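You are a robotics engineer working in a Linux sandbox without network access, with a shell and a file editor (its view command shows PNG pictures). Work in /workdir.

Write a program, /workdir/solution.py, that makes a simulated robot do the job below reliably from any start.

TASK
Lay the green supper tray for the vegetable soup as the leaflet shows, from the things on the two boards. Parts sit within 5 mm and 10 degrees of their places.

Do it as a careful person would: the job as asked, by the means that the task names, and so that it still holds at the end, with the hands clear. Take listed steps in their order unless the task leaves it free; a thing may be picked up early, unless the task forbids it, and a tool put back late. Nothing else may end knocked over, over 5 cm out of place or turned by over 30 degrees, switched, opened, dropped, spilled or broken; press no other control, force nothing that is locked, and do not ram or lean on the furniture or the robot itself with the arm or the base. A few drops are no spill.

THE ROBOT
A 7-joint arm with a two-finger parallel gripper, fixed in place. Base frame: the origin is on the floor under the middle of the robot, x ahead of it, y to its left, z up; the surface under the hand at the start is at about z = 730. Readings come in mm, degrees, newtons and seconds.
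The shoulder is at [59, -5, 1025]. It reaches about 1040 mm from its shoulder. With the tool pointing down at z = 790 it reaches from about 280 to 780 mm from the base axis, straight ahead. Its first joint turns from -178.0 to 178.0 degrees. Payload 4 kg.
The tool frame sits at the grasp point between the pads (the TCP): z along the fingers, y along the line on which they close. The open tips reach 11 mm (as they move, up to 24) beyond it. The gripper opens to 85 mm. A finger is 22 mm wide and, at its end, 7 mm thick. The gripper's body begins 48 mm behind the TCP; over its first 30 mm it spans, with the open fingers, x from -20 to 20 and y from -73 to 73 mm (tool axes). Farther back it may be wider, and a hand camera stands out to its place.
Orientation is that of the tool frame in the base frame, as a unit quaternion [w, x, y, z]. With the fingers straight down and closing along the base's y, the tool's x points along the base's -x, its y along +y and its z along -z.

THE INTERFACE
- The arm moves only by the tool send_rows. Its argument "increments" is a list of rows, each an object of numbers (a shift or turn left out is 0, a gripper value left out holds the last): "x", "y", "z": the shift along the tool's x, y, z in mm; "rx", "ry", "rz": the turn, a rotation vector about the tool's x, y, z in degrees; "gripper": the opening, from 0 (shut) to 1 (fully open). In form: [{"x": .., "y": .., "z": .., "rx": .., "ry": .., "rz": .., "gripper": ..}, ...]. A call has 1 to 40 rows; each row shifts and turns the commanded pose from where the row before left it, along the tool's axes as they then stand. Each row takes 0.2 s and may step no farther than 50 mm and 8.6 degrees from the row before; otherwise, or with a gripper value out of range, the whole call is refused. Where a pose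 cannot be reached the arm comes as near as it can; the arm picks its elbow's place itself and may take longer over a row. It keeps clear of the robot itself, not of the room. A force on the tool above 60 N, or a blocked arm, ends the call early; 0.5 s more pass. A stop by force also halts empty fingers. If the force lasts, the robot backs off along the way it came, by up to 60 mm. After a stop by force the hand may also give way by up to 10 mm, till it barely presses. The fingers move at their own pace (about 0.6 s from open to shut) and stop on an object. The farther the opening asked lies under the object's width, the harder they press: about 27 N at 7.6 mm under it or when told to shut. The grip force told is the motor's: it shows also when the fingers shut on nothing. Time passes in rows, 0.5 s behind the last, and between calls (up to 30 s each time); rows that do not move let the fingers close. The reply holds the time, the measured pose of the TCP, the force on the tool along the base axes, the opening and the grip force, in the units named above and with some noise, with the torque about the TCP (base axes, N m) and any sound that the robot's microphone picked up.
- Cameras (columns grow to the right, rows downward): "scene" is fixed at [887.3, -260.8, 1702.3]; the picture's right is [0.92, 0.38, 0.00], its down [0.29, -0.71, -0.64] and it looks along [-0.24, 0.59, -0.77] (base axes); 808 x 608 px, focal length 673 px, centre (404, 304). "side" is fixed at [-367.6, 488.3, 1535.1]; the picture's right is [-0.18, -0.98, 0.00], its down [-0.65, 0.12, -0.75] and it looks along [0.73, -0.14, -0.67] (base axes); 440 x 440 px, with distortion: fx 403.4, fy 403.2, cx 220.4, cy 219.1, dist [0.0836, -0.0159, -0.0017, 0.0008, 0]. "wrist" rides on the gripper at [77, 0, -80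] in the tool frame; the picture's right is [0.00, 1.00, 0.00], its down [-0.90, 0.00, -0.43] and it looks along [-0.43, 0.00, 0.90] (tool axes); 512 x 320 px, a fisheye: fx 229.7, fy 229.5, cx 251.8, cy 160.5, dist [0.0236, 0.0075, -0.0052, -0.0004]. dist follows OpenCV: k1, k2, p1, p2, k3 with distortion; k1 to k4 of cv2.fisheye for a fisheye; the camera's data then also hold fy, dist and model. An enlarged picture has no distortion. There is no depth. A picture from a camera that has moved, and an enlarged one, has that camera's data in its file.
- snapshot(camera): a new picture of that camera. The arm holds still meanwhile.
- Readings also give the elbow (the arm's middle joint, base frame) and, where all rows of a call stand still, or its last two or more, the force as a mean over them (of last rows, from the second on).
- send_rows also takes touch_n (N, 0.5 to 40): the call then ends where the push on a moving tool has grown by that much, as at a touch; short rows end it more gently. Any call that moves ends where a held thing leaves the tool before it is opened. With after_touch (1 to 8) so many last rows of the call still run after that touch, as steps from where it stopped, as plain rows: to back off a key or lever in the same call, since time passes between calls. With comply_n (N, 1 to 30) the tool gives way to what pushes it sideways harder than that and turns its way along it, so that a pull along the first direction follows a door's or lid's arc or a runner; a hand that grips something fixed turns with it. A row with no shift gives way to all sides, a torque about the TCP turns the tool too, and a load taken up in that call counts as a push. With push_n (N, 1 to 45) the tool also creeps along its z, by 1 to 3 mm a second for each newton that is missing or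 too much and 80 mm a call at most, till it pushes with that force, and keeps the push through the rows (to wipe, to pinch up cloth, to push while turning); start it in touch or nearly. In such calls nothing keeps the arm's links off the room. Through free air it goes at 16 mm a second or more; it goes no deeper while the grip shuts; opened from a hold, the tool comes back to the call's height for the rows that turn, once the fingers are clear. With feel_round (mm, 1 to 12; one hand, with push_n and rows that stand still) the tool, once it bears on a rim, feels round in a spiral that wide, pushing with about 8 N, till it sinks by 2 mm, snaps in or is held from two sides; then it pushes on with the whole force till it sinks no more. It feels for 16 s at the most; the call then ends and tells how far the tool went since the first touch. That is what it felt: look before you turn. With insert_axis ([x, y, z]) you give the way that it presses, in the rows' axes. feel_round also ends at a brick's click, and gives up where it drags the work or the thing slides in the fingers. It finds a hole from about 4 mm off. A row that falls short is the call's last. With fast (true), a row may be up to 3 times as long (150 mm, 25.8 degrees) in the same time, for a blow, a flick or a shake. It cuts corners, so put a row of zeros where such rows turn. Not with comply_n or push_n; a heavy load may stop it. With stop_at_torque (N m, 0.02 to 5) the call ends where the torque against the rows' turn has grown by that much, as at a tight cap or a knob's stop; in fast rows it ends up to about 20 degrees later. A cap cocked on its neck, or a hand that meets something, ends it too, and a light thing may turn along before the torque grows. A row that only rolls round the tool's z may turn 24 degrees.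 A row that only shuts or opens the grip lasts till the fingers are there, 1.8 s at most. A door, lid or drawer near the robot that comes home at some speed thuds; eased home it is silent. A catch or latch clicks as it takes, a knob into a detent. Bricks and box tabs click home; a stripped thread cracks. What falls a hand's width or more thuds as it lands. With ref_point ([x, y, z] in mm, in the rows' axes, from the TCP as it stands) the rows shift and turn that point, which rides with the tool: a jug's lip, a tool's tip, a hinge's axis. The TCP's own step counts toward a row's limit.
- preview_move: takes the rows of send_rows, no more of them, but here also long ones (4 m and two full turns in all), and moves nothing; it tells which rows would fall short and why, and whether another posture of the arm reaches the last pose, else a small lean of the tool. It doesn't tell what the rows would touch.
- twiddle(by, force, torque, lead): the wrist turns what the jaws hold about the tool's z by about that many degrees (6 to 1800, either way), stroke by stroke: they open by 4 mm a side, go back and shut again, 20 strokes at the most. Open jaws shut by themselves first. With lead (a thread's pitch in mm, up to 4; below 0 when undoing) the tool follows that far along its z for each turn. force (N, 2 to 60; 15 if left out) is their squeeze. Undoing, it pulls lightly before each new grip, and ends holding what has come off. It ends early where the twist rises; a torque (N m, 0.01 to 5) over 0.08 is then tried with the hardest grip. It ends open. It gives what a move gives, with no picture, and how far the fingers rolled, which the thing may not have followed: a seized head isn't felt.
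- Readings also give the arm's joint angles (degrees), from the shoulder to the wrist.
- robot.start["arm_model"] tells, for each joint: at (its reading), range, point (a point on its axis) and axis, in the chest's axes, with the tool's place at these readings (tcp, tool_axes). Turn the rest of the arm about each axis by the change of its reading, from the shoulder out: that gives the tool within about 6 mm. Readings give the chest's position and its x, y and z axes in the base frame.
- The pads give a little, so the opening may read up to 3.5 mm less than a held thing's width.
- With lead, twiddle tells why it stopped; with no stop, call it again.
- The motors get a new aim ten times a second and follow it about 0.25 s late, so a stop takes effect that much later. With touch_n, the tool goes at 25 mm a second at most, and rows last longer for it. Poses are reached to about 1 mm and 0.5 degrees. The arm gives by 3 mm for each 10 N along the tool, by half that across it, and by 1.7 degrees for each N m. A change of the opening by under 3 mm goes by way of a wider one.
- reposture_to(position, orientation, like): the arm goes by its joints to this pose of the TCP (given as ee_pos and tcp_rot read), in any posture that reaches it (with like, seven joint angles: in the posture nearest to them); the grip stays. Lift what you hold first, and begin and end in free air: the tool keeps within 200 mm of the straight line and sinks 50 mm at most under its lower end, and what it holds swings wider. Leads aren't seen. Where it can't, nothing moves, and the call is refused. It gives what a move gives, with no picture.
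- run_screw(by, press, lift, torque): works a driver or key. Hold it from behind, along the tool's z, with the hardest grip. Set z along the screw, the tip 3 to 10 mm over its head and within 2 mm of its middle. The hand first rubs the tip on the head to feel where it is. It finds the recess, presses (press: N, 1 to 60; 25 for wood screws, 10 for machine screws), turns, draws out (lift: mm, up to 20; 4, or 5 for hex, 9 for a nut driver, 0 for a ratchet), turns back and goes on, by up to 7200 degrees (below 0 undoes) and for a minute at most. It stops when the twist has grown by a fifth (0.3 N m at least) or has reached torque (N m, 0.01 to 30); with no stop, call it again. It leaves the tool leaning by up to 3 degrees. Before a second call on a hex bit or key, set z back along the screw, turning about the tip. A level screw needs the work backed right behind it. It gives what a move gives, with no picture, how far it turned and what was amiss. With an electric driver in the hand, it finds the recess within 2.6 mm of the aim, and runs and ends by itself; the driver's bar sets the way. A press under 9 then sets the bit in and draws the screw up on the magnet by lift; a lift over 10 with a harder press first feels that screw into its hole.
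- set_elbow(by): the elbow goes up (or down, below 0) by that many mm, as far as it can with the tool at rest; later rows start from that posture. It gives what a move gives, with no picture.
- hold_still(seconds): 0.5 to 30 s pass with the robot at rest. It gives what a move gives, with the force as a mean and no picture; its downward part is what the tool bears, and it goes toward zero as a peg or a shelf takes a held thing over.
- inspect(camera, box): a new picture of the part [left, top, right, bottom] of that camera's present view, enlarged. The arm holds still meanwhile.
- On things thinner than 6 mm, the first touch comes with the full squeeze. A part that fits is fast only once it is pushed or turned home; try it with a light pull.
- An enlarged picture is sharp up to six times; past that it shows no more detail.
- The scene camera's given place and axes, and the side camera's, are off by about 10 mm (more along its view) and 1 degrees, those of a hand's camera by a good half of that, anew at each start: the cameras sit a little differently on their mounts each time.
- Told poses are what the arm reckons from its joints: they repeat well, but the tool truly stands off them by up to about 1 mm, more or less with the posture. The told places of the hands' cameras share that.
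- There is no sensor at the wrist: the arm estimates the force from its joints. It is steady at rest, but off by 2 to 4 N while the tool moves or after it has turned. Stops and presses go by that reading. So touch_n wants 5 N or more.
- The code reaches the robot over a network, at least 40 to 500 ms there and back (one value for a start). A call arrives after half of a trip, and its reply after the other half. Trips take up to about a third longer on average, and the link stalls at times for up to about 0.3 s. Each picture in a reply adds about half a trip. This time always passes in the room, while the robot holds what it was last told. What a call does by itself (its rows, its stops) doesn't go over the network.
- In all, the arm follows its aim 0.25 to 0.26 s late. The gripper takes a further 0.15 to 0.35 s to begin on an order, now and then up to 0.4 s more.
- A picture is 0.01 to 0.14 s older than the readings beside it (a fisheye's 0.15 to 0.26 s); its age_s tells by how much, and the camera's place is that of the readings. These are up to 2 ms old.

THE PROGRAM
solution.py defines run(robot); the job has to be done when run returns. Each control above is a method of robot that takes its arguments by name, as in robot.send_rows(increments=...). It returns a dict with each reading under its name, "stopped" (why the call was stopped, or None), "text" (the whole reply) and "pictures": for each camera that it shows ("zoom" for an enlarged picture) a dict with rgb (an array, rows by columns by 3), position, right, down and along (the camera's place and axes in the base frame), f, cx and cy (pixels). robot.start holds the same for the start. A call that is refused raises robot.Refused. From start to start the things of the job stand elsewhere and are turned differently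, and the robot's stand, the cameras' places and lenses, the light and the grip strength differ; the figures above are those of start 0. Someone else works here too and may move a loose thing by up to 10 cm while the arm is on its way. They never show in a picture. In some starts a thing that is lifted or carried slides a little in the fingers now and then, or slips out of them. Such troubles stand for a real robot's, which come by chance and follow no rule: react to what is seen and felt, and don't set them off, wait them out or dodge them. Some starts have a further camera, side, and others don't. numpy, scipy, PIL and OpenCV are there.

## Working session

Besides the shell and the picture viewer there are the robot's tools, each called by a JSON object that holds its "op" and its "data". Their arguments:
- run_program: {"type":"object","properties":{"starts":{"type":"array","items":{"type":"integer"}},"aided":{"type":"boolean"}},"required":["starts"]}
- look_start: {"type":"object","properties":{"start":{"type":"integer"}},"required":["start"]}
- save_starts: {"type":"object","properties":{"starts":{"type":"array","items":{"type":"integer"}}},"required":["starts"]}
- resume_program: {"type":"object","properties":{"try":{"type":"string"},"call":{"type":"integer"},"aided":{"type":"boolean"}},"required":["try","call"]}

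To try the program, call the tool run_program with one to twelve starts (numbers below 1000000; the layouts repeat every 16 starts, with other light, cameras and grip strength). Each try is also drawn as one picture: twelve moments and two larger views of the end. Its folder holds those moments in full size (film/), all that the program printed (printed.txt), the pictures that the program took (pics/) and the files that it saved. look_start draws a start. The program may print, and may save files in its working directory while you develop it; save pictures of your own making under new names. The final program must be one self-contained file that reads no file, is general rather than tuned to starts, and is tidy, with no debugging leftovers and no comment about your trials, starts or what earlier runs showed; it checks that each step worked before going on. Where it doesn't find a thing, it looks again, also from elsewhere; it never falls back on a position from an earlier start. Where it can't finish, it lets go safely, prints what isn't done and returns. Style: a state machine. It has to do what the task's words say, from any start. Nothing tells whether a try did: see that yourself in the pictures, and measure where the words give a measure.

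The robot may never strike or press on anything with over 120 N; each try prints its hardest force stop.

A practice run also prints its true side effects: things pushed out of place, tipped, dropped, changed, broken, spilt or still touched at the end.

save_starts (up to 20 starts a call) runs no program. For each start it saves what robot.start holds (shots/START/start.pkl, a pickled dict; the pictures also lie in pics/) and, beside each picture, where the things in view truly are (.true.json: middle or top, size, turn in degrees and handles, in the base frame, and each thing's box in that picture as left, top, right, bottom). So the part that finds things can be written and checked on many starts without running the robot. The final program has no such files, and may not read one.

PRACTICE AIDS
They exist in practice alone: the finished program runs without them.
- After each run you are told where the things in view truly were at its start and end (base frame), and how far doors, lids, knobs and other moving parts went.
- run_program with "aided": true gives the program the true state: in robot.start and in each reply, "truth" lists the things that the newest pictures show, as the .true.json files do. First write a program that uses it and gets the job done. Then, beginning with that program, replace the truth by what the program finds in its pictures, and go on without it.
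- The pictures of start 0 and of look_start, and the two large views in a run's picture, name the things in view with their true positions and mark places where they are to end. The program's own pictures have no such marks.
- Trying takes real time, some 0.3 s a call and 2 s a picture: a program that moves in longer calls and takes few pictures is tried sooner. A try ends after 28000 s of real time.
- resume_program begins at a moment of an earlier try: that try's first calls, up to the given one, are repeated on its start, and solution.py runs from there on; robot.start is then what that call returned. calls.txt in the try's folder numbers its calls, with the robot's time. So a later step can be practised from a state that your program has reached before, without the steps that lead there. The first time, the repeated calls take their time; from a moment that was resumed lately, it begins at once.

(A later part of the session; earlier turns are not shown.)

```bash
cd /workdir && cat src/a_*.py src/b_*.py src/c_*.py
```

```text
"""Lays the green supper tray for the vegetable soup.

The leaflet's order: cruet block, salt and pepper pots, the two cruets, saucer, bowl, toast rack, three toasts, spoon.

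Each thing is a small coloured solid that is fitted to the edges and colours in the pictures. The cameras are first
corrected against each other on the tablecloth's pattern. Lengths are in mm, angles in degrees, poses 4 x 4 matrices.
The "strip" is the row of board, tray and board: its x runs along the row and its y away from the robot.

States:
    SURVEY -> CHOOSE -> INSPECT -> APPROACH -> GRASP -> LIFT -> CARRY -> ALIGN -> LOWER -> RELEASE -> VERIFY -> CHOOSE
    CHOOSE -> REVIEW -> END              when every part sits in its place
    PUT_BACK -> INSPECT                  when a part hangs badly in the fingers or does not go in
    LOST -> SEARCH -> CHOOSE             when a part has slipped out; SEARCH also when a thing is not where it was
    GIVE_UP -> END                       when a step has failed too often
"""
import collections
import contextlib
import enum
import functools
import typing

import cv2
import numpy as np
from scipy import ndimage
from scipy.spatial import ConvexHull
from scipy.spatial.transform import Rotation

# ---------------------------------------------------------------- geometry

UP = np.array([0.0, 0.0, 1.0])
FINGERS_DOWN = np.diag([1.0, -1.0, -1.0, 1.0])


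def frame(shift=(0, 0, 0), turn=(0, 0, 0)):
    """A rigid transform from a shift (mm) and a rotation vector (degrees), or a stack of them."""
    shift, turn = np.broadcast_arrays(np.array(shift, float), np.array(turn, float))
    pose = np.zeros(shift.shape[:-1] + (4, 4))
    pose[..., :3, :3] = Rotation.from_rotvec(turn.copy(), degrees=True).as_matrix()
    pose[..., :3, 3], pose[..., 3, 3] = shift, 1
    return pose


def flat(x, y, z=0.0, yaw=0.0):
    return frame((x, y, z), (0, 0, yaw))


def inverse(pose):
    return np.linalg.inv(pose)


def apply(pose, points):
    """Transforms points by one pose, or a list of points by each of a stack of poses."""
    shift = pose[:3, 3] if pose.ndim == 2 else pose[..., None, :3, 3]
    return np.asarray(points, float) @ pose[..., :3, :3].swapaxes(-1, -2) + shift


def raised(pose, height):
    return frame((0, 0, height)) @ pose


def unit(vectors):
    vectors = np.asarray(vectors, float)
    return vectors / np.maximum(np.linalg.norm(vectors, axis=-1, keepdims=True), 1e-9)


def wrap(angle, period=360.0):
    return (angle + period / 2) % period - period / 2


def bearing(vectors):
    return np.degrees(np.arctan2(vectors[..., 1], vectors[..., 0]))


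def angle_between(a, b):
    return np.degrees(np.arccos(np.clip((unit(a) * unit(b)).sum(-1), -1, 1)))


def heading(angle):
    angle = np.radians(angle)
    return np.stack([np.cos(angle), np.sin(angle), np.zeros_like(angle)], -1)


def rotation_of(pose):
    return Rotation.from_matrix(pose[:3, :3]).as_rotvec(degrees=True)


def tilt_of(pose):
    return angle_between(pose[..., :3, 2], UP)


def difference(a, b):
    """Distance (mm) and angle (degrees) between two poses."""
    return np.linalg.norm(a[:3, 3] - b[:3, 3]), np.linalg.norm(rotation_of(inverse(a) @ b))


def tool_pose(point, yaw, lean=(0, 0)):
    """The tool pointing down with its camera side towards yaw, then leant about its own x and y."""
    return flat(*point, yaw) @ FINGERS_DOWN @ frame(turn=(*lean, 0))


def yaw_and_lean(pose):
    """The inverse of tool_pose."""
    x, y, z, w = Rotation.from_matrix((pose @ FINGERS_DOWN)[:3, :3]).as_quat()
    yaw = wrap(2 * np.degrees(np.arctan2(z, w)))
    return yaw, rotation_of(inverse(tool_pose((0, 0, 0), yaw)) @ pose)[:2]


def line_of_poses(start, goal, step, turn=0.0):
    """Tool poses along the straight line to a goal; of the ways round to its yaw, they take the nearest to turn."""
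    (yaw, lean), (goal_yaw, goal_lean) = yaw_and_lean(start), yaw_and_lean(goal)
    here, there = start[:3, 3], goal[:3, 3]
    turn += wrap(goal_yaw - yaw - turn)
    angle = np.hypot(turn, np.linalg.norm(goal_lean - lean))
    count = int(np.ceil(max(np.linalg.norm(there - here) / step, angle / min(7.0, step / 3.5), 1)))
    return [tool_pose(here + (there - here) * t, yaw + turn * t, lean + (goal_lean - lean) * t)
            for t in np.arange(1, count + 1) / count]


def grid(*axes):
    return np.stack(np.meshgrid(*axes, indexing="ij"), -1).reshape(-1, len(axes)).astype(float)


# ---------------------------------------------------------------- solids


class Solid:
    """A triangle mesh whose faces carry colour names, with any further visible lines (marks) on it."""

    def __init__(self, *pieces, marks=()):
        offsets = np.cumsum([0] + [len(piece[0]) for piece in pieces])
        self.vertices = np.concatenate([piece[0] for piece in pieces] + list(marks))
        self.faces = np.concatenate([piece[1] + offset for piece, offset in zip(pieces, offsets)])
        self.paint = np.concatenate([piece[2] for piece in pieces])
        corners = self.vertices[self.faces]
        spans = np.cross(corners[:, 1] - corners[:, 0], corners[:, 2] - corners[:, 0])
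        self.normals, self.areas, self.middles = unit(spans), np.linalg.norm(spans, axis=1) / 2, corners.mean(1)
        halves = self.faces[:, [0, 1, 1, 2, 2, 0]].reshape(-1, 2)
        order = np.lexsort(np.sort(halves, axis=1).T)
        self.edges, self.sides = halves[order[::2]], (order // 3).reshape(-1, 2)
        left, right = self.sides.T
        self.border = self.paint[left] != self.paint[right]
        self.crease = (self.normals[left] * self.normals[right]).sum(1) < 0.75
        starts = offsets[-1] + np.cumsum([0] + [len(mark) for mark in marks])
        self.marks = np.array([(start + i, start + (i + 1) % len(mark)) for start, mark in zip(starts, marks)
                               for i in range(len(mark))], int).reshape(-1, 2)
        self.low, self.high = self.vertices.min(0), self.vertices.max(0)
        self.centre = (self.low + self.high) / 2
        self.radius = np.linalg.norm(self.vertices - self.centre, axis=1).max()

    def cloud(self):
        """Points about a millimetre and a half apart all over the surface."""
        return self.surface(int(self.areas.sum() / 2))[0]

    def depth(self, points):
        """How far points lie within the box round the solid."""
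        return np.minimum(points - self.low, self.high - points).min(-1)

    def surface(self, count):
        """Evenly spread points on the surface, and the face that each lies on."""
        steps = np.arange(count) + 0.5
        faces = np.searchsorted(np.cumsum(self.areas), steps / count * self.areas.sum())
        across, along = np.sqrt(steps * 0.7549 % 1)[:, None], (steps * 0.5698 % 1)[:, None]
        a, b, c = self.vertices[self.faces[faces]].transpose(1, 0, 2)
        return a + across * (b - a + along * (c - b)), faces


def loft(loops, paint, pose=np.eye(4)):
    """A closed skin over loops of equal length; paint names one colour, or one for each cap and band."""
    loops = np.array(loops, float)
    count, length = loops.shape[:2]
    paint = [paint] * (count + 1) if isinstance(paint, str) else paint
    vertices = np.concatenate([loops.reshape(-1, 3), loops[[0, -1]].mean(1)])
    here = np.arange(length)
    there, last = (here + 1) % length, (count - 1) * length
    bands = [np.c_[there, here, np.full(length, count * length)]]
    for start in range(0, last, length):
        bands.append(start + np.r_[np.c_[here, there, there + length], np.c_[here, there + length, here + length]])
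    bands.append(np.c_[last + here, last + there, np.full(length, count * length + 1)])
    faces = np.concatenate(bands)
    if np.linalg.det(vertices[faces]).sum() < 0:
        faces = faces[:, ::-1]
    return apply(pose, vertices), faces, np.repeat(paint, [len(band) for band in bands])


def circle(radius, z=0.0, count=36):
    angles = np.linspace(0, 2 * np.pi, count, endpoint=False)
    return np.c_[radius * np.cos(angles), radius * np.sin(angles), np.full(count, z)]


def lathe(profile, paint, count=36):
    return loft([circle(radius, z, count) for radius, z in profile], paint)


def rounded(length, width, corner, z):
    return [(x * (length / 2 - corner), y * (width / 2 - corner), z) + corner * heading(90 * quarter + angle)
            for quarter, (x, y) in enumerate([(1, 1), (-1, 1), (-1, -1), (1, -1)]) for angle in range(0, 91, 18)]


def box(low, high, paint, pose=np.eye(4)):
    (x0, y0, z0), (x1, y1, z1) = low, high
    return loft([[(x0, y0, z), (x1, y0, z), (x1, y1, z), (x0, y1, z)] for z in (z0, z1)], paint, pose)


def bar(start, end, half_x, half_y):
    """A box round a line: its frame and its half sizes."""
    start, end = np.array(start, float), np.array(end, float)
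    along = unit(end - start)
    side = unit(np.cross(along, [1.0, 1e-3, 0.0]))
    pose = np.eye(4)
    pose[:3] = np.array([np.cross(side, along), side, along, (start + end) / 2]).T
    return pose, np.array([half_x, half_y, np.linalg.norm(end - start) / 2])


def boxes_solid(boxes):
    return Solid(*[box(-half, half, "black", pose) for pose, half in boxes])


# ---------------------------------------------------------------- the hand

FULL_GAP = 85.0


def tip_reach(gap):
    """How far the finger tips stand beyond the TCP."""
    return np.sqrt(57.5 ** 2 - (gap / 2 - 5.7) ** 2) - 33.0


def hand_boxes(gap):
    """The hand as boxes in the tool frame; the two pads come first."""
    tip, face = tip_reach(gap), gap / 2
    swing = np.radians(46.0 * (1 - gap / FULL_GAP))
    knuckle_y, knuckle_z = 30.6 + 31.8 * np.cos(swing - 0.13), -83.5 + 31.8 * np.sin(swing - 0.13)
    finger = [((face + 3.3, tip - 37.5), (face + 3.3, tip), 11.0, 3.3),
              ((face + 10.0, tip - 45.0), (face + 10.0, tip - 6.3), 7.5, 3.5),
              ((13.0, -78.0), (face + 7.6, tip - 39.0), 19.5, 6.0),
              ((face + 8.0, tip - 43.0), (face + 30.0, tip - 50.0), 13.5, 5.5),
              ((knuckle_y, knuckle_z - 5.0), (face + 25.0, tip - 47.0), 13.5, 6.0),
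              ((30.0, -84.0), (knuckle_y, knuckle_z), 6.0, 9.0)]
    boxes = [bar((0, side * a[0], a[1]), (0, side * b[0], b[1]), half_x, half_y)
             for a, b, half_x, half_y in finger for side in (1, -1)]
    return boxes + [bar((0, 0, -68), (0, 0, -48), 15, 27), bar((0, 0, -100), (0, 0, -68), 15, 41),
                    bar((0, 0, -200), (0, 0, -98), 37, 37), bar((0, 0, -350), (0, 0, -200), 46, 46),
                    bar((-43, 0, -121), (-43, 0, -82), 12, 13), bar((86, 0, -110.5), (74.5, 0, -87), 12, 13),
                    bar((53, 0, -124), (53, 0, -104), 18, 5), bar((56, 0, -168), (56, 0, -135), 21, 46)]


@functools.cache
def hand_solid(gap):
    return boxes_solid(hand_boxes(gap))


@functools.cache
def fingers_solid(gap):
    """What the hand's own camera can see of the hand."""
    return boxes_solid(hand_boxes(gap)[:14])


@functools.cache
def hand_points(gap):
    """Points on the hand: a close-set group on the fingers, and one on all the rest."""
    boxes = hand_boxes(gap)
    groups = []
    for group, spacing in ((boxes[:4], 4.0), (boxes[4:], 14.0)):
        points = []
        for pose, half in group:
            spots = grid(*(np.linspace(-1, 1, int(2 * side / spacing) + 2) for side in half))
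            points.append(apply(pose, half * spots[(abs(spots) == 1).sum(1) > (spacing < 10)]))
        groups.append(np.concatenate(points))
    return groups


# ---------------------------------------------------------------- pictures and cameras

# Against the cloth's white: log brightness, red over green, green over blue; then their spreads.
COLOURS = {"cloth": (-0.10, 0.02, 0.00, 0.35, 0.040, 0.035), "pink": (-0.45, 0.30, -0.14, 0.35, 0.200, 0.090),
           "white": (-0.15, -0.02, 0.11, 0.32, 0.045, 0.050), "black": (-1.35, 0.03, 0.05, 0.40, 0.080, 0.080),
           "wood": (-0.42, 0.18, 0.40, 0.30, 0.040, 0.065), "walnut": (-1.25, 0.27, 0.30, 0.45, 0.080, 0.110),
           "toast": (-0.45, 0.22, 0.62, 0.32, 0.045, 0.100), "yellow": (-0.22, 0.145, 1.00, 0.30, 0.045, 0.220),
           "oil": (-0.20, 0.035, 0.66, 0.28, 0.035, 0.120), "green": (-0.90, -0.22, 0.58, 0.30, 0.100, 0.200),
           "tray": (-0.50, -0.54, 0.19, 0.35, 0.110, 0.060), "blue": (-1.30, -0.15, -0.27, 0.35, 0.080, 0.150),
           "red": (-0.92, 0.49, 0.40, 0.28, 0.080, 0.090), "purple": (-1.40, 0.46, -0.45, 0.35, 0.140, 0.180),
           "crumb": (-0.15, 0.14, 0.53, 0.22, 0.030, 0.055)}


class Camera:
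    """A camera whose true place differs from the told one by a small correction."""

    def __init__(self, name, picture, tool):
        self.name, self.on_hand = name, name == "wrist"
        self.mount = (inverse(tool) if self.on_hand else np.eye(4)) @ told_pose(picture)
        self.f, self.centre = picture["f"], np.array([picture["cx"], picture["cy"]])
        self.size = np.array(picture["rgb"].shape[1::-1])
        self.correction = np.eye(4)
        self.white = cloth_white([picture["rgb"]])

    def pose(self, tool):
        return (tool if self.on_hand else np.eye(4)) @ self.mount @ self.correction

    def box(self, centre, radius, tool):
        """The part of the whole picture that shows a ball; None where its middle lies outside."""
        local = apply(inverse(self.pose(tool)), centre)
        local = local + min(radius, 0.9 * local[2]) * np.r_[[(0, 0, 0)], heading(np.arange(0, 360, 90))]
        off_axis = np.radians(angle_between(local, UP))[:, None]
        pixels = self.centre + self.f * unit(local[:, :2]) * (off_axis if self.on_hand else np.tan(off_axis))
        if local[0, 2] < 0 or (pixels[0] < 0).any() or (pixels[0] > self.size).any():
            return None
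        least = self.size.max() / 12
        low, high = np.minimum(pixels.min(0), pixels[0] - least), np.maximum(pixels.max(0), pixels[0] + least)
        return [int(edge) for edge in (*np.maximum(low, 0), *np.minimum(high, self.size))]


class View:
    """One pinhole picture with its camera's data, and the tool's pose and the robot's bodies when it was taken."""

    def __init__(self, picture, camera, tool, bodies):
        self.rgb = np.ascontiguousarray(picture["rgb"], dtype=np.uint8)
        self.camera, self.tool, self.bodies = camera, tool, bodies
        self.told = told_pose(picture)
        self.f = picture["f"]
        self.centre = np.array([picture["cx"], picture["cy"]]) - 0.5
        self.size = np.array(self.rgb.shape[1::-1])
        self.own = np.eye(4)

    @property
    def pose(self):
        return self.told @ self.camera.correction @ self.own

    @property
    def eye(self):
        return self.pose[:3, 3]

    def colours(self):
        """For each named colour, how surely each pixel has it (0 to 255)."""
        smooth = cv2.GaussianBlur(self.rgb.astype(np.float32), (0, 0), 1.1)
        red, green, blue = cv2.split(np.log((smooth + 6) / (self.camera.white + 6)))
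        features = (green, red - green, green - blue)
        odds = np.array([np.exp(-0.5 * sum(((feature - mean) / spread) ** 2
                                           for feature, mean, spread in zip(features, model[:3], model[3:])))
                         for model in COLOURS.values()])
        shares = dict(zip(COLOURS, (255 * odds / (odds.sum(0) + 0.01)).astype(np.uint8)))
        return dict(shares, dark=shares["black"] + shares["walnut"],
                    toast=shares["toast"] + shares["crumb"] + shares["oil"] // 2)

    def colour_at(self, paints, pixels):
        """How surely the pixels have the colours named for their first axis; unknown colours count half."""
        found = np.full(pixels.shape[:-1], 0.5)
        for paint in self.colours.keys() & set(paints):
            found[paints == paint] = sample(self.colours[paint], pixels[paints == paint]) / 255
        return found

    def project(self, points):
        local = apply(inverse(self.pose), points)
        return local[..., :2] / np.maximum(local[..., 2:], 1.0) * self.f + self.centre

    def rays(self, pixels):
        local = np.concatenate([(pixels - self.centre) / self.f, np.ones_like(pixels[..., :1])], -1)
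        return local @ self.pose[:3, :3].T

    def on_level(self, pixels, z):
        rays = self.rays(pixels)
        return self.eye + rays * ((z - self.eye[2]) / np.minimum(rays[..., 2:], -1e-3))

    def shows(self, pixels, margin=2):
        return ((pixels > margin) & (pixels < self.size - 1 - margin)).all(-1)

    def scale_at(self, point):
        """Pixels per mm at a point."""
        return self.f / max(apply(inverse(self.pose), point)[2], 1.0)


def told_pose(picture):
    pose = np.eye(4)
    axes = np.array([picture["right"], picture["down"], picture["along"]], float).T
    pose[:3, :3] = Rotation.from_matrix(axes).as_matrix()
    pose[:3, 3] = picture["position"]
    return pose


def sample(image, pixels):
    """Bilinear look-up of an image at an array of pixel positions; zero outside."""
    shape = pixels.shape[:-1]
    count = int(np.prod(shape))
    if count == 0:
        return np.zeros(shape + image.shape[2:], image.dtype)
    padded = np.zeros((-(-count // 1024) * 1024, 2), np.float32)
    padded[:count] = np.clip(pixels.reshape(-1, 2), -1e4, 1e4)
    found = cv2.remap(image, padded.reshape(-1, 1024, 2), None, cv2.INTER_LINEAR)
    return found.reshape((-1,) + image.shape[2:])[:count].reshape(shape + image.shape[2:])


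def pinkness(rgb):
    red, green, blue = cv2.split(cv2.GaussianBlur(rgb.astype(np.float32), (0, 0), 1.0))
    return np.clip((red + blue - 2 * green) / (red + green + blue + 30), 0, 1)


def cloth_white(pictures):
    """The colour of the bright ground between the cloth's pink flowers."""
    grounds = []
    for rgb in pictures:
        smooth = cv2.GaussianBlur(rgb.astype(np.float32), (0, 0), 0.8)
        red, green, blue = cv2.split(smooth)
        flowers = (pinkness(rgb) > 0.1) & (blue > 1.06 * green) & (red > 1.25 * green) & (red > 80)
        grounds.append(smooth[cv2.blur(flowers.astype(np.float32), (25, 25)) > 0.08])
    ground = np.concatenate(grounds)
    if len(ground) < 500:
        return np.full(3, 180, np.float32)
    low, high = np.percentile(ground[:, 1], (60, 90))
    return np.median(ground[(ground[:, 1] >= low) & (ground[:, 1] <= high)], axis=0)


def coarse_shift(views, reference, middle):
    """The level shift that lays the tray and the boards of some views onto those of the reference views."""
    step, reach = 5.0, 26
    plane = middle + grid(*[np.arange(-750, 750, step)] * 2, [0]).reshape(300, 300, 3)
    plans = [sum(sample(np.dstack([view.colours["tray"], view.colours["wood"]]) / np.float32(255) - np.float32(0.3),
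                        view.project(plane)) for view in group).clip(-0.3, 0.5) for group in (reference, views)]
    score = cv2.matchTemplate(plans[0], plans[1][reach:-reach, reach:-reach], cv2.TM_CCORR)
    return np.r_[np.subtract(np.unravel_index(score.argmax(), score.shape), reach) * step, 0]


def cloth_matches(views, middle, table_z, search):
    """Tracks of tablecloth patches over the views: (patch, view, column, row) in each line."""
    step, half = 1.5, 14
    xs, ys = (np.arange(c - 750, c + 750, step) for c in middle[:2])
    plane = grid(xs, ys, [table_z]).reshape(len(xs), len(ys), 3)
    maps, covers = [], []
    for view in views:
        pixels = view.project(plane)
        sharp = (view.f * (view.eye[2] - table_z) / ((plane - view.eye) ** 2).sum(-1)) > 0.35
        cover = view.shows(pixels) & sharp
        maps.append(sample(pinkness(view.rgb), pixels) * cover)
        covers.append(cv2.erode(cover.astype(np.uint8), np.ones((2 * half + 5,) * 2)))
    reach = half + int(search / step)
    tracks = []
    corners = grid(np.arange(reach, len(xs) - reach, 20), np.arange(reach, len(ys) - reach, 20)).astype(int)
    for patch, (i, j) in enumerate(corners):
        cuts = {k: maps[k][i - half:i + half + 1, j - half:j + half + 1]
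                for k in range(len(views)) if covers[k][i, j]}
        cuts = {k: cut for k, cut in cuts.items() if cut.std() > 0.03}
        if len(cuts) < 2:
            continue
        first = max(cuts, key=lambda k: np.percentile(cuts[k], 70))
        found = {first: np.zeros(2)}
        for k in set(cuts) - {first}:
            score = cv2.matchTemplate(maps[k][i - reach:i + reach + 1, j - reach:j + reach + 1], cuts[first],
                                      cv2.TM_CCOEFF_NORMED)
            a, b = np.unravel_index(score.argmax(), score.shape)
            if score[a, b] > 0.88 and 0 < min(a, b) and max(a, b) < len(score) - 1:
                found[k] = np.array([a + peak_shift(*score[a - 1:a + 2, b]),
                                     b + peak_shift(*score[a, b - 1:b + 2])]) - (reach - half)
        if len(found) > 1:
            tracks += [(patch, k, *views[k].project(plane[i, j] + [*(shift * step), 0])) for k, shift in found.items()]
    return np.array(tracks).reshape(-1, 4)


def peak_shift(before, at, after):
    """Where the top of a parabola through three neighbouring values lies."""
    return 0.5 * (before - after) / np.minimum(before - 2 * at + after, -1e-9)


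def calibrate(views, middle, table_z):
    """Corrects the cameras until all views agree on the cloth's pattern; returns the table's height and the misfit."""
    cameras = list(dict.fromkeys(view.camera for view in views))
    for camera in cameras:
        camera.white = cloth_white([view.rgb for view in views if view.camera is camera])
    hand_views = [view for view in views if view.camera.on_hand]
    spread = np.r_[np.tile([10, 10, 10, 1, 1, 1], len(cameras)),
                   np.tile([0.4, 0.4, 0.4, 0.05, 0.05, 0.05], len(hand_views)), 1.5]

    def misfits(values, tracks):
        changes = frame(*values[:-1].reshape(-1, 2, 3).swapaxes(0, 1))
        for camera, change in zip(cameras, changes):
            camera.correction = change
        for view, change in zip(hand_views, changes[len(cameras):]):
            view.own = change
        spots = np.zeros((len(tracks), 2))
        for k, view in enumerate(views):
            spots[tracks[:, 1] == k] = view.on_level(tracks[tracks[:, 1] == k, 2:], table_z + values[-1])[:, :2]
        _, patch, counts = np.unique(tracks[:, 0], return_inverse=True, return_counts=True)
        means = np.transpose([np.bincount(patch, axis) / counts for axis in spots.T])
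        return (spots - means[patch]).ravel()

    values, scatter = np.zeros(len(spread)), np.inf
    misfits(values, np.zeros((0, 4)))
    for k, camera in enumerate(cameras):
        if not camera.on_hand:
            shift = coarse_shift([view for view in views if view.camera is camera], hand_views, middle)
            values[6 * k:6 * k + 3] = shift @ camera.mount[:3, :3]
    misfits(values, np.zeros((0, 4)))
    for search in (38, 6, 4):
        tracks = cloth_matches(views, middle, table_z + values[-1], search)
        if len(tracks) < 100:
            return table_z, np.inf
        errors = misfits(values, tracks)
        for _ in range(6):
            slopes = np.transpose([misfits(values + 1e-3 * way, tracks) - errors for way in np.eye(len(values))]) * 1e3
            scatter = max(1.5 * np.median(abs(errors)), 0.1)
            weights = 1 / (1 + (errors / (2 * scatter)) ** 2) / max(scatter, 0.3) ** 2
            normal = slopes.T @ (slopes * weights[:, None]) + np.diag(spread ** -2)
            values = values - np.linalg.solve(normal, slopes.T @ (weights * errors) + values / spread ** 2)
            errors = misfits(values, tracks)
    return table_z + values[-1], scatter
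```

```bash
cd /workdir && cat src/d_*.py src/e_*.py
```

```text
# ---------------------------------------------------------------- matching solids to pictures

FAINT, SURE = 0.12, 0.27
SCATTER = np.r_[np.zeros((1, 6)), np.random.default_rng(0).normal(size=(63, 6))]


class Sighting(typing.NamedTuple):
    """A fitted pose, the shares of its edges and colours that the pictures bear out, and how many views show it."""
    pose: np.ndarray
    support: float = 0.0
    fill: float = 0.0
    seen: float = 0.0

    @property
    def merit(self):
        return self.support * min(self.fill / 0.5, 1.0)


def hidden(points, camera_pose, bodies):
    """Which points the bodies (solid, pose) hide from a camera."""
    to_camera = inverse(camera_pose)
    local = apply(to_camera, points)
    depth = np.maximum(local[:, 2], 1.0)
    rays = (local / depth[:, None]).astype(np.float32)
    covered = local[:, 2] < 5
    for solid, pose in bodies:
        placed = to_camera @ pose
        centre = apply(placed, solid.centre)
        near = (np.linalg.norm(np.cross(unit(rays), centre), axis=1) < solid.radius) & ~covered
        if not near.any():
            continue
        facing = ((apply(inverse(placed), (0, 0, 0)) - solid.middles) * solid.normals).sum(1) > 1e-3
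        a, b, c = apply(placed, solid.vertices)[solid.faces[facing]].transpose(1, 0, 2)
        walls = np.array([np.cross(b, c), np.cross(c, a), np.cross(a, b)])
        walls = (walls / (walls[0] * a).sum(1)[:, None]).astype(np.float32)
        shares = rays[near] @ walls.transpose(0, 2, 1)
        covered[near] = ((shares.min(0) > 0) & (shares.sum(0) * (depth[near, None] - 2.5) > 1)).any(1)
    return covered


def contour(solid, pose, view, bodies, count=160):
    """Visible points on the solid's edges: place, outward normal in the picture, colour, weight, whether a border."""
    eye = apply(inverse(pose), view.eye)
    front = (((eye - solid.middles) * solid.normals).sum(1) > 0)[solid.sides]
    border = (front[:, 0] != front[:, 1]) | (front.all(1) & solid.border)
    chosen = np.flatnonzero(border | (front.all(1) & solid.crease))
    edges = np.r_[np.where(front[chosen, :1], solid.edges[chosen], solid.edges[chosen, ::-1]), solid.marks]
    faces = np.r_[np.where(front[chosen, 0], *solid.sides[chosen].T), np.zeros(len(solid.marks), int)]
    weights = np.r_[np.where(border[chosen], 1.0, 0.4), np.ones(len(solid.marks))]
    border = np.r_[border[chosen], np.zeros(len(solid.marks), bool)]
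    corners = apply(pose, solid.vertices)[edges]
    spans = np.diff(view.project(corners), axis=1)[:, 0]
    lengths = np.linalg.norm(spans, axis=1) + 1e-6
    ends = np.cumsum(lengths)
    spots = (np.arange(count) + 0.5) / count * ends[-1]
    which = np.searchsorted(ends, spots)
    share = ((ends[which] - spots) / lengths[which])[:, None]
    points = corners[which, 0] * share + corners[which, 1] * (1 - share)
    keep = view.shows(view.project(points))
    keep[keep] = ~hidden(points[keep], view.pose, [(solid, pose)] + bodies + view.bodies)
    which = which[keep]
    return points[keep], unit(spans[which, ::-1] * (-1, 1)), solid.paint[faces[which]], weights[which], border[which]


def edge_candidates(view, pixels, normals, paints, border, scale, reach):
    """The likeliest edges within reach (mm) along each normal: their offsets (mm) and merits (0 to 1)."""
    depth, sharpness = max(round(1.8 * scale), 2), max(0.3 * scale, 1.1)
    offsets = np.arange(-int(reach * scale) - 2 * depth, int(reach * scale) + 2 * depth + 1)
    spots = pixels[:, None] + offsets[:, None] * normals[:, None]
    sideways = (normals[:, ::-1] * (1, -1))[:, None] * sharpness
    rgb = np.mean([sample(view.rgb, spots + k * sideways) for k in (-2, -1, 0, 1, 2)], axis=0, dtype=np.float32)
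    grey = rgb.mean(2, keepdims=True)
    slope = ndimage.gaussian_filter1d(2.5 * rgb - 1.5 * grey, sharpness, axis=1, order=1) * sharpness
    strength = np.linalg.norm(slope / (ndimage.uniform_filter1d(grey, 2 * depth + 1, axis=1) + 15), axis=2)
    colour = ndimage.uniform_filter1d(view.colour_at(paints, spots), depth | 1, axis=1)
    inside, outside = np.roll(colour, depth, axis=1), np.roll(colour, -depth, axis=1)
    agreement = np.where(border[:, None], inside * (1 - 0.5 * outside), np.maximum(inside, outside))
    before, after = np.roll(strength, 1, axis=1), np.roll(strength, -1, axis=1)
    peaks = (strength > before) & (strength >= after) & (abs(offsets) <= reach * scale) & view.shows(spots, 4)
    merits = peaks * strength ** 2 / (strength ** 2 + 0.05 ** 2) * (0.3 + 0.7 * agreement)
    places = (offsets + peak_shift(before, strength, after).clip(-1, 1)) / scale
    best = np.argsort(-merits, axis=1)[:, :5]
    return np.take_along_axis(places, best, 1), np.take_along_axis(merits, best, 1)


def edge_system(solid, pose, views, bodies, pivot, reach):
    """Edge candidates of all views, and how each edge point moves with the pose and with its view's own error."""
    nudges = pivot @ frame(*(0.1 * np.eye(6)).reshape(6, 2, 3).swapaxes(0, 1)) @ inverse(pivot)
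    rows = []
    for k, view in enumerate(views):
        points, normals, paints, weights, border = contour(solid, pose, view, bodies)
        if len(points) < 8:
            continue
        pixels, scale = view.project(points), view.scale_at(points.mean(0))
        slopes = np.zeros((len(points), 6 + 2 * len(views)))
        slopes[:, :6] = ((view.project(apply(nudges, points)) - pixels) * normals).sum(2).T / (0.1 * scale)
        slopes[:, 6 + 2 * k:8 + 2 * k] = normals * (0.3 if view.camera.on_hand else 0.9)
        candidates = edge_candidates(view, pixels, normals, paints, border, scale, max(reach, 4 / scale))
        rows.append((slopes, *candidates, weights * min(scale, 1.5), np.full(len(points), 0.7 / scale)))
    return [np.concatenate(column) for column in zip(*rows)]


def fit(solid, guess, views, bodies, spread, pivot=None):
    """The pose that suits the views best; spread gives the guess's doubt along and about the pivot's axes."""
    pivot = frame(guess[:3, 3]) if pivot is None else pivot
    spread = np.array(spread, float)
    stiffness = np.r_[spread ** -2, np.ones(2 * len(views))]
    doubt = spread[:3].max() + np.radians(spread[3:].max()) * solid.radius / 2
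    change, pose, support = np.zeros(6), guess, 0.0
    for reach, scatter in ((min(2.5 * doubt + 2, 28), 1.0), (min(doubt + 2, 7), 0.2), (2.5, 0.0)):
        system = edge_system(solid, pose, views, bodies, pivot, reach)
        if not system:
            return Sighting(guess)
        slopes, places, merits, weights, grain = system
        starts = SCATTER[:int(63 * scatter) + 1] * spread * scatter
        values = np.pad(starts, ((0, 0), (0, 2 * len(views))))
        anchor = np.r_[change, np.zeros(2 * len(views))]
        for tolerance in np.geomspace(reach / 2.5, max(reach / 12, 0.5), 6):
            width = np.hypot(tolerance, grain)
            gaps = (places - (values @ slopes.T)[..., None]).astype(np.float32)
            pulls = merits * np.exp(-0.5 * (gaps / width[:, None]) ** 2)
            best = pulls.argmax(2)[..., None]
            gap, pull = (np.take_along_axis(table, best, 2)[..., 0] for table in (gaps, pulls))
            weighted = slopes.T * (pull * weights / (4 * np.hypot(0.5, width / 3) ** 2))[:, None]
            drive = weighted @ gap[..., None] - (stiffness * (values + anchor))[..., None]
            values = values + np.linalg.solve(weighted @ slopes + np.diag(stiffness), drive)[..., 0]
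        supports = pull @ weights / weights.sum()
        winner = (supports - 0.002 * (stiffness * (values + anchor) ** 2)[:, :6].sum(1)).argmax()
        change, support = change + values[winner, :6], supports[winner]
        pose = pivot @ frame(values[winner, :3], values[winner, 3:6]) @ inverse(pivot) @ pose
    return Sighting(pose, support, *colour_fill(solid, pose, views, bodies))


def colour_fill(solid, pose, views, bodies):
    """How well the solid's visible surface has its colours, and the sum of its visible shares over the views."""
    points, faces = solid.surface(200)
    points, normals = apply(pose, points), solid.normals[faces] @ pose[:3, :3].T
    total = weight = seen = 0.0
    for view in views:
        facing = (unit(view.eye - points) * normals).sum(1).clip(0) * (solid.paint[faces] != "any")
        facing[facing > 0] *= ~hidden(points[facing > 0], view.pose, [(solid, pose)])
        pixels = view.project(points)
        visible = facing * view.shows(pixels)
        visible[visible > 0] *= ~hidden(points[visible > 0], view.pose, bodies + view.bodies)
        total += visible @ view.colour_at(solid.paint[faces], pixels)
        weight += visible.sum()
        seen += visible.sum() / max(facing.sum(), 1e-6)
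    return total / max(weight, 1e-6), seen


def colour_volume(paints, views, points):
    """How far all views that show a point agree that it has one of the colours."""
    roots, counts = np.zeros(points.shape[:-1], np.float32), np.zeros(points.shape[:-1], np.float32)
    middle = points.reshape(-1, 3).mean(0)
    for view in views:
        coarse = grid(*(np.arange(4, size, 8) for size in view.size[::-1]))[:, ::-1]
        clear = ~hidden(view.on_level(coarse, middle[2]), view.pose, view.bodies)
        clear = cv2.resize(clear.reshape(len(range(4, view.size[1], 8)), -1).astype(np.float32), tuple(view.size))
        share = cv2.blur(sum(view.colours[paint] / np.float32(255) for paint in paints), (5, 5))
        found = sample(np.dstack([np.sqrt(share.clip(0)) * clear, clear]), view.project(points))
        roots += found[..., 0]
        counts += found[..., 1]
    return (roots / (counts + 0.3)) ** 2


def probes(solid, attitude):
    """Points within the solid's coloured skin, and points a little beside it."""
    count = int(max(solid.areas.sum() / 250, 100))
    points, faces = solid.surface(count)
    within = apply(attitude, (points - solid.normals[faces])[solid.paint[faces] != "any"])
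    beside = apply(attitude, solid.surface(3000)[0]) + 15 * heading(137.5 * np.arange(3000))
    walls = ConvexHull(apply(attitude, solid.vertices)[:, :2]).equations
    beside = beside[(beside[:, :2] @ walls[:, :2].T + walls[:, 2]).max(1) > 6]
    return within, beside[::int(len(beside) / (0.6 * count)) + 1]


def proposals(solid, attitudes, views, region, half, levels, taken=(), cell=5.0):
    """Rough poses in a region, best first, where the colours form the solid's shape, besides the poses taken."""
    corners = apply(attitudes, solid.vertices)
    pad = int((abs(corners[..., :2]).max() + 15) / cell) + 2
    counts = [int(2 * side / cell) + 1 for side in half]
    axes = [np.arange(-pad, count + pad) * cell - side for count, side in zip(counts, half)]
    axes.append(np.arange(0, corners[..., 2].max() + max(levels) + 2 * cell, cell))
    points = apply(region, grid(*axes)).reshape(*map(len, axes), 3)
    volume = colour_volume(views[0].colours.keys() & set(solid.paint), views, points)
    for pose in taken:
        volume[solid.depth(apply(inverse(pose), points)) > -9] = 0
    volume = np.ascontiguousarray(volume.transpose(2, 0, 1))

    def mean_at(spots):
        cells = np.round(spots / cell).astype(int) + (pad, pad, 0)
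        return sum(volume[max(k, 0), i:i + counts[0], j:j + counts[1]] for i, j, k in cells) / len(cells)

    trials, scores = [], []
    for attitude in attitudes:
        within, beside = probes(solid, attitude)
        trials += [raised(attitude, level) for level in levels]
        scores += [mean_at(within + level * UP) - mean_at(beside + level * UP) for level in levels]
    best, choice = np.max(scores, axis=0), np.argmax(scores, axis=0)
    tops = np.argwhere((best == ndimage.maximum_filter(best, 5)) & (best > max(0.4 * best.max(), 0.05)))
    return [region @ flat(i * cell - half[0], j * cell - half[1]) @ trials[choice[i, j]]
            for i, j in sorted(tops.tolist(), key=lambda top: -best[tuple(top)])]


# ---------------------------------------------------------------- the things of the job

TRAY_FLOOR, BOARD_TOP, HOLE_FLOOR, SAUCER_WELL, RACK_FLOOR = 3.4, 9.0, 6.5, 4.0, 6.3
HOLES = {"olive oil cruet": (-73, 19.0), "salt pot": (-24, 16.5), "pepper pot": (24, 16.5),
         "almond oil cruet": (73, 19.0)}
RACK_PITCH = 25.5
BOARD_SLOTS = [(78, -85), (78, -49), (78, -13)]
UPRIGHT, ON_SIDE, ON_END, UPSIDE_DOWN = (0, 0, 0), (90, 0, 0), (0, 90, 0), (0, 180, 0)


def pot_solid(side, top):
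    return Solid(lathe([(15.4, 0), (15.5, 48.5), (12.5, 57.8), (7.5, 59.9), (0.5, 61)], [side] * 2 + [top] * 4, 28))


def cruet_solid(glass, label, cap):
    profile = [(18, 0), (18, 34), (18, 61.5), (18, 70.5), (9.5, 90), (9.5, 101.7), (10.8, 101.7), (10.8, 116)]
    return Solid(lathe(profile, ["any", "any", label, glass, glass, glass, cap, cap, cap], 28))


def tray_solid():
    profile = [(6, 0), (0, 14.6), (2, 15), (5, 8), (8, 4.8), (12, TRAY_FLOOR)]
    return Solid(loft([rounded(320 - 2 * inset, 215 - 2 * inset, 25 - inset, z) for inset, z in profile], "tray"))


def board_solid(slots):
    ribs = [box((x - 30, y + side - 2.5, BOARD_TOP), (x + 30, y + side + 2.5, 24.8), "wood")
            for x, y in slots for side in (-9.8, 9.8)]
    return Solid(loft([rounded(279.5, 214.6, 12.5, z) for z in (0, BOARD_TOP - 0.5)], "wood"), *ribs)


def block_solid():
    return Solid(box((-99.8, -26.8, 0), (99.8, 26.8, 25.6), "walnut"),
                 marks=[circle(radius, 25.6) + (x, 0, 0) for x, radius in HOLES.values()])


def saucer_solid():
    profile = [(33, 0), (36, 1.5), (50, 9), (61, 16.8), (60, 17.9), (48, 10.5), (34, SAUCER_WELL)]
    return Solid(lathe(profile, "yellow", 48))


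def bowl_solid():
    outside = [(25, 0), (25, 6), (36.1, 12), (42.6, 20), (47.4, 30), (50.4, 42), (52, 54), (49, 54.2)]
    inside = [(47.4, 42), (44.4, 30), (39.5, 21), (32, 13), (20, 8)]
    return Solid(lathe(outside + inside, ["any"] * 4 + ["yellow"] * 4 + ["white"] * 6, 48))


def rack_solid():
    section = [(-5.9, 3.6), (5.9, 3.6), (5.9, 24.4), (2.2, 30.5), (-2.2, 30.5), (-5.9, 24.4)]
    fins = [loft([[(x, place * RACK_PITCH + y, z) for y, z in section] for x in (-25.6, 25.6)], "white")
            for place in (-1.5, -0.5, 0.5, 1.5)]
    return Solid(box((-26.7, -45, 0), (26.7, 45, 4.8), "white"), *fins)


def toast_solid():
    side = [(45.6, 0), (45, 34), (47, 44), (43.5, 50), (36, 54), (20, 56)]
    outline = side + [(0, 57.4)] + [(-x, z) for x, z in side[::-1]]
    return Solid(loft([[(x, y, z) for x, z in outline] for y in (-5.3, 5.3)], "toast"))


def spoon_solid():
    """The spoon as it lies, handle towards +x: place, half width, rim and keel of each section."""
    sections = [(-61, 3.3, 26, 22), (-58, 8.4, 25.4, 16), (-53, 13.5, 22.7, 9), (-43, 17.8, 18.8, 5),
                (-33, 18.5, 13.8, 2.5), (-22, 16.3, 10.6, 0.5), (-10, 12.3, 8, 1), (2, 9.1, 7, 2), (15, 7.2, 6.9, 2),
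                (35, 6.8, 6.6, 1.4), (55, 6.8, 5.8, 0.5), (61, 5.2, 4.5, 0.5), (63.7, 2.5, 3.7, 1.5)]
    return Solid(loft([[(x, half * np.cos(a), rim - (rim - keel) * np.sin(a)) for a in np.linspace(0, np.pi, 7)]
                       for x, half, rim, keel in sections], "yellow"))


class Grip(typing.NamedTuple):
    """A way to hold a thing: the tool's pose in its frame as it stands and as it hangs, and the finger gaps."""
    pose: np.ndarray
    hanging: np.ndarray
    width: float
    opening: float
    release: float
    run_up: float
    cost: float


def grips(spots, leans, width, opening, release, run_up, depth=0.0, side=np.eye(4), sag=0.0):
    """Grips at each spot (x, y, z, cost), which comes to lie depth behind the tips; either way round, at each lean."""
    back = frame((0, 0, depth - tip_reach(width)))
    return [Grip(*frame(spot, [(0, 0, 0), (sag, 0, 0)]) @ side @ tool_pose((0, 0, 0), yaw, (0, lean)) @ back,
                 width, opening, release, run_up, cost + (lean / 40) ** 2)
            for *spot, cost in spots for yaw in (0, 180) for lean in leans]


def level_grips(spots, leans, *gaps, side=np.eye(4)):
    """Grips whose lowest pad corners come down to the spots."""
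    return [grip for lean in leans for grip in
            grips([(x, y, z + 11 * abs(np.sin(np.radians(lean))), cost) for x, y, z, cost in spots], [lean], *gaps,
                  side=side)]


def rested(solid, turn):
    """A solid turned by a rotation vector, with its middle over the origin and its lowest point on the ground."""
    pose = frame(turn=turn) @ frame(-solid.centre)
    return raised(pose, -apply(pose, solid.vertices)[:, 2].min())


def lying(holds, rest=ON_SIDE):
    """Grips that are given for a thing that has turned over, in its own frame."""
    back = inverse(frame(turn=rest))
    return [grip._replace(pose=back @ grip.pose, hanging=back @ grip.hanging) for grip in holds]


class Thing:
    """Something on the table. It looks the same when turned by its period; a round one has period 0."""

    def __init__(self, name, solid, period, holds=(), support=None, place=None, sunk=0.0, falls=(), tilts=()):
        self.name, self.solid, self.period, self.grips = name, solid, period, holds
        self.support, self.place, self.sunk = support, place, sunk
        self.rests, self.tilts = [UPRIGHT, *falls], [(tilt, 0, 0) for tilt in tilts]
        self.pose, self.laid, self.least_merit = None, False, SURE
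        self.marks = [(0, 0, 0), solid.centre]
        if support:
            support.marks.append(place[:3, 3])

    @property
    def centre(self):
        return apply(self.pose, self.solid.centre)

    @property
    def seat(self):
        """Its place on what it is to stand on."""
        return self.support.pose @ self.place

    @property
    def turns(self):
        """The turns about its axis that leave it looking the same."""
        return np.array([flat(0, 0, 0, yaw) for yaw in range(0, 360, self.period or 10)])

    def attitudes(self, rests, step=10):
        """Its poses on level ground at the origin, turned over by each of these rotation vectors, at all headings."""
        return np.array([flat(0, 0, 0, yaw) @ rested(self.solid, rest) for rest in rests
                         for yaw in range(0, (self.period or 1) if rest == UPRIGHT else 360, step)])

    def nearest_turn(self, pose, model):
        """The look-alike of a pose that is most like the model pose."""
        if self.period:
            return min(pose @ self.turns, key=lambda turned: difference(turned, model)[1])
        return pose @ flat(0, 0, 0, bearing((inverse(pose) @ model)[:3, 0]))

    def offset_between(self, own, pose):
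        """How far (mm) one of its poses is off another at its foot, middle and seats, and by what angle (degrees)."""
        own = self.nearest_turn(own, pose)
        shifts = apply(own, self.marks) - apply(pose, self.marks)
        return np.linalg.norm(shifts, axis=1).max(), difference(own, pose)[1]


def supper_things():
    """The tray, the two boards, and the parts in the order of the leaflet with their places."""
    leans, steep, crosswise = range(-45, 46, 15), range(-60, 61, 15), flat(0, 0, 0, 90)
    tray = Thing("tray", tray_solid(), 180)
    boards = [Thing("board", board_solid(slots), 180) for slots in ([], BOARD_SLOTS)]
    block_spots = [(x, 0, 12.5, (x / 45) ** 2) for x in range(-60, 61, 15)]
    block = Thing("cruet block", block_solid(), 180, level_grips(block_spots, leans, 54, 68, 61, 32),
                  tray, flat(0, 67, TRAY_FLOOR))
    pot_grips = (grips([(0, 0, 37, 0), (0, 0, 44, 0.7)], leans, 31, 45, 39, 55, 11)
                 + grips([(0, 0, 40, 1.5)], steep, 31, 45, 39, 50, 5)
                 + lying(grips([(0, -28, 0, 2)], leans[1:-1], 31, 45, 39, 35, 7, side=crosswise)))
    cruet_grips = (grips([(0, 0, 65, 0)], leans, 36, 50, 44, 80, 11)
                   + grips([(0, 0, 60, 1.5)], steep, 36, 50, 44, 75, 5)
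                   + lying(grips([(0, -48, 0, 2)], leans[1:-1], 36, 50, 44, 40, 8, side=crosswise)))
    shakers = [Thing(name, solid, 0, holds, block, flat(HOLES[name][0], 0, HOLE_FLOOR), 19, [ON_SIDE], [60])
               for name, solid, holds in [("salt pot", pot_solid("white", "white"), pot_grips),
                                          ("pepper pot", pot_solid("dark", "black"), pot_grips),
                                          ("olive oil cruet", cruet_solid("green", "blue", "red"), cruet_grips),
                                          ("almond oil cruet", cruet_solid("oil", "purple", "white"), cruet_grips)]]
    saucer_grips = grips([(0, -52.5, 12.2, 0)], [0], 4, 12, 10, 32, side=frame(turn=(50, 0, 0)), sag=7.5)
    saucer_grips += grips([(0, -53.5, 13.2, 1)], [-20, 0, 20], 4, 12, 10, 32, side=frame(turn=(46, 0, 0)), sag=11.5)
    saucer = Thing("saucer", saucer_solid(), 0, saucer_grips, tray, flat(-83, -31, TRAY_FLOOR))
    bowl_grips = grips([(0, -47.5, 36, 0)], leans, 4, 20, 13, 38, side=frame(turn=(10, 0, 0)))
    bowl = Thing("bowl", bowl_solid(), 0, bowl_grips, saucer, flat(0, 0, SAUCER_WELL))
    rack_spots = [(0, y, 6, (y / RACK_PITCH) ** 4) for y in (0, -25.5, 25.5, -38, 38)] + [(0, 0, 12, 0.5)]
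    rack = Thing("toast rack", rack_solid(), 180, level_grips(rack_spots, leans, 53, 68, 61, 42, side=crosswise),
                 tray, flat(98, -31, TRAY_FLOOR))
    toast_spots = [(x, 0, z, abs(x) / 20 + cost) for x in (-18, 0, 18) for z, cost in ((36, 0), (43, 0.5), (50.5, 2))]
    toast_grips = (level_grips(toast_spots, leans, 11, 20, 15, 36)
                   + lying(level_grips([(x, -28, -3.5, 2) for x in (-14, 14)], steep, 56, 70, 66, 36))
                   + lying(grips([(x, 0, -20, 2) for x in (-24, 24)], (-45, 45), 11, 20, 15, 36), UPSIDE_DOWN))
    toasts = [Thing("toast", toast_solid(), 180, toast_grips, rack, flat(0, slot * RACK_PITCH, RACK_FLOOR), 24,
                    [ON_END, ON_SIDE, UPSIDE_DOWN], [30, 60]) for slot in (1, -1, 0)]
    spoon_spots = [(27, 0, 0.8, 0), (40, 0, 0.8, 0.4), (46, 0, 1.2, 1)]
    spoon_grips = (level_grips(spoon_spots, range(-24, 25, 12), 14, 28, 20, 30)
                   + level_grips([(12, 0, 2.5, 3), (27, 0, 2.5, 3), (46, 0, 2.5, 4)], [0], 14, 20, 20, 30)
                   + level_grips([(-32, 0, 10, 6)], [-24, 0, 24], 36, 44, 44, 30))
    spoon = Thing("spoon", spoon_solid(), 360, spoon_grips, tray, flat(13.3, -39, TRAY_FLOOR, -90))
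    return tray, boards, [block, *shakers, saucer, bowl, rack, *toasts, spoon]
```

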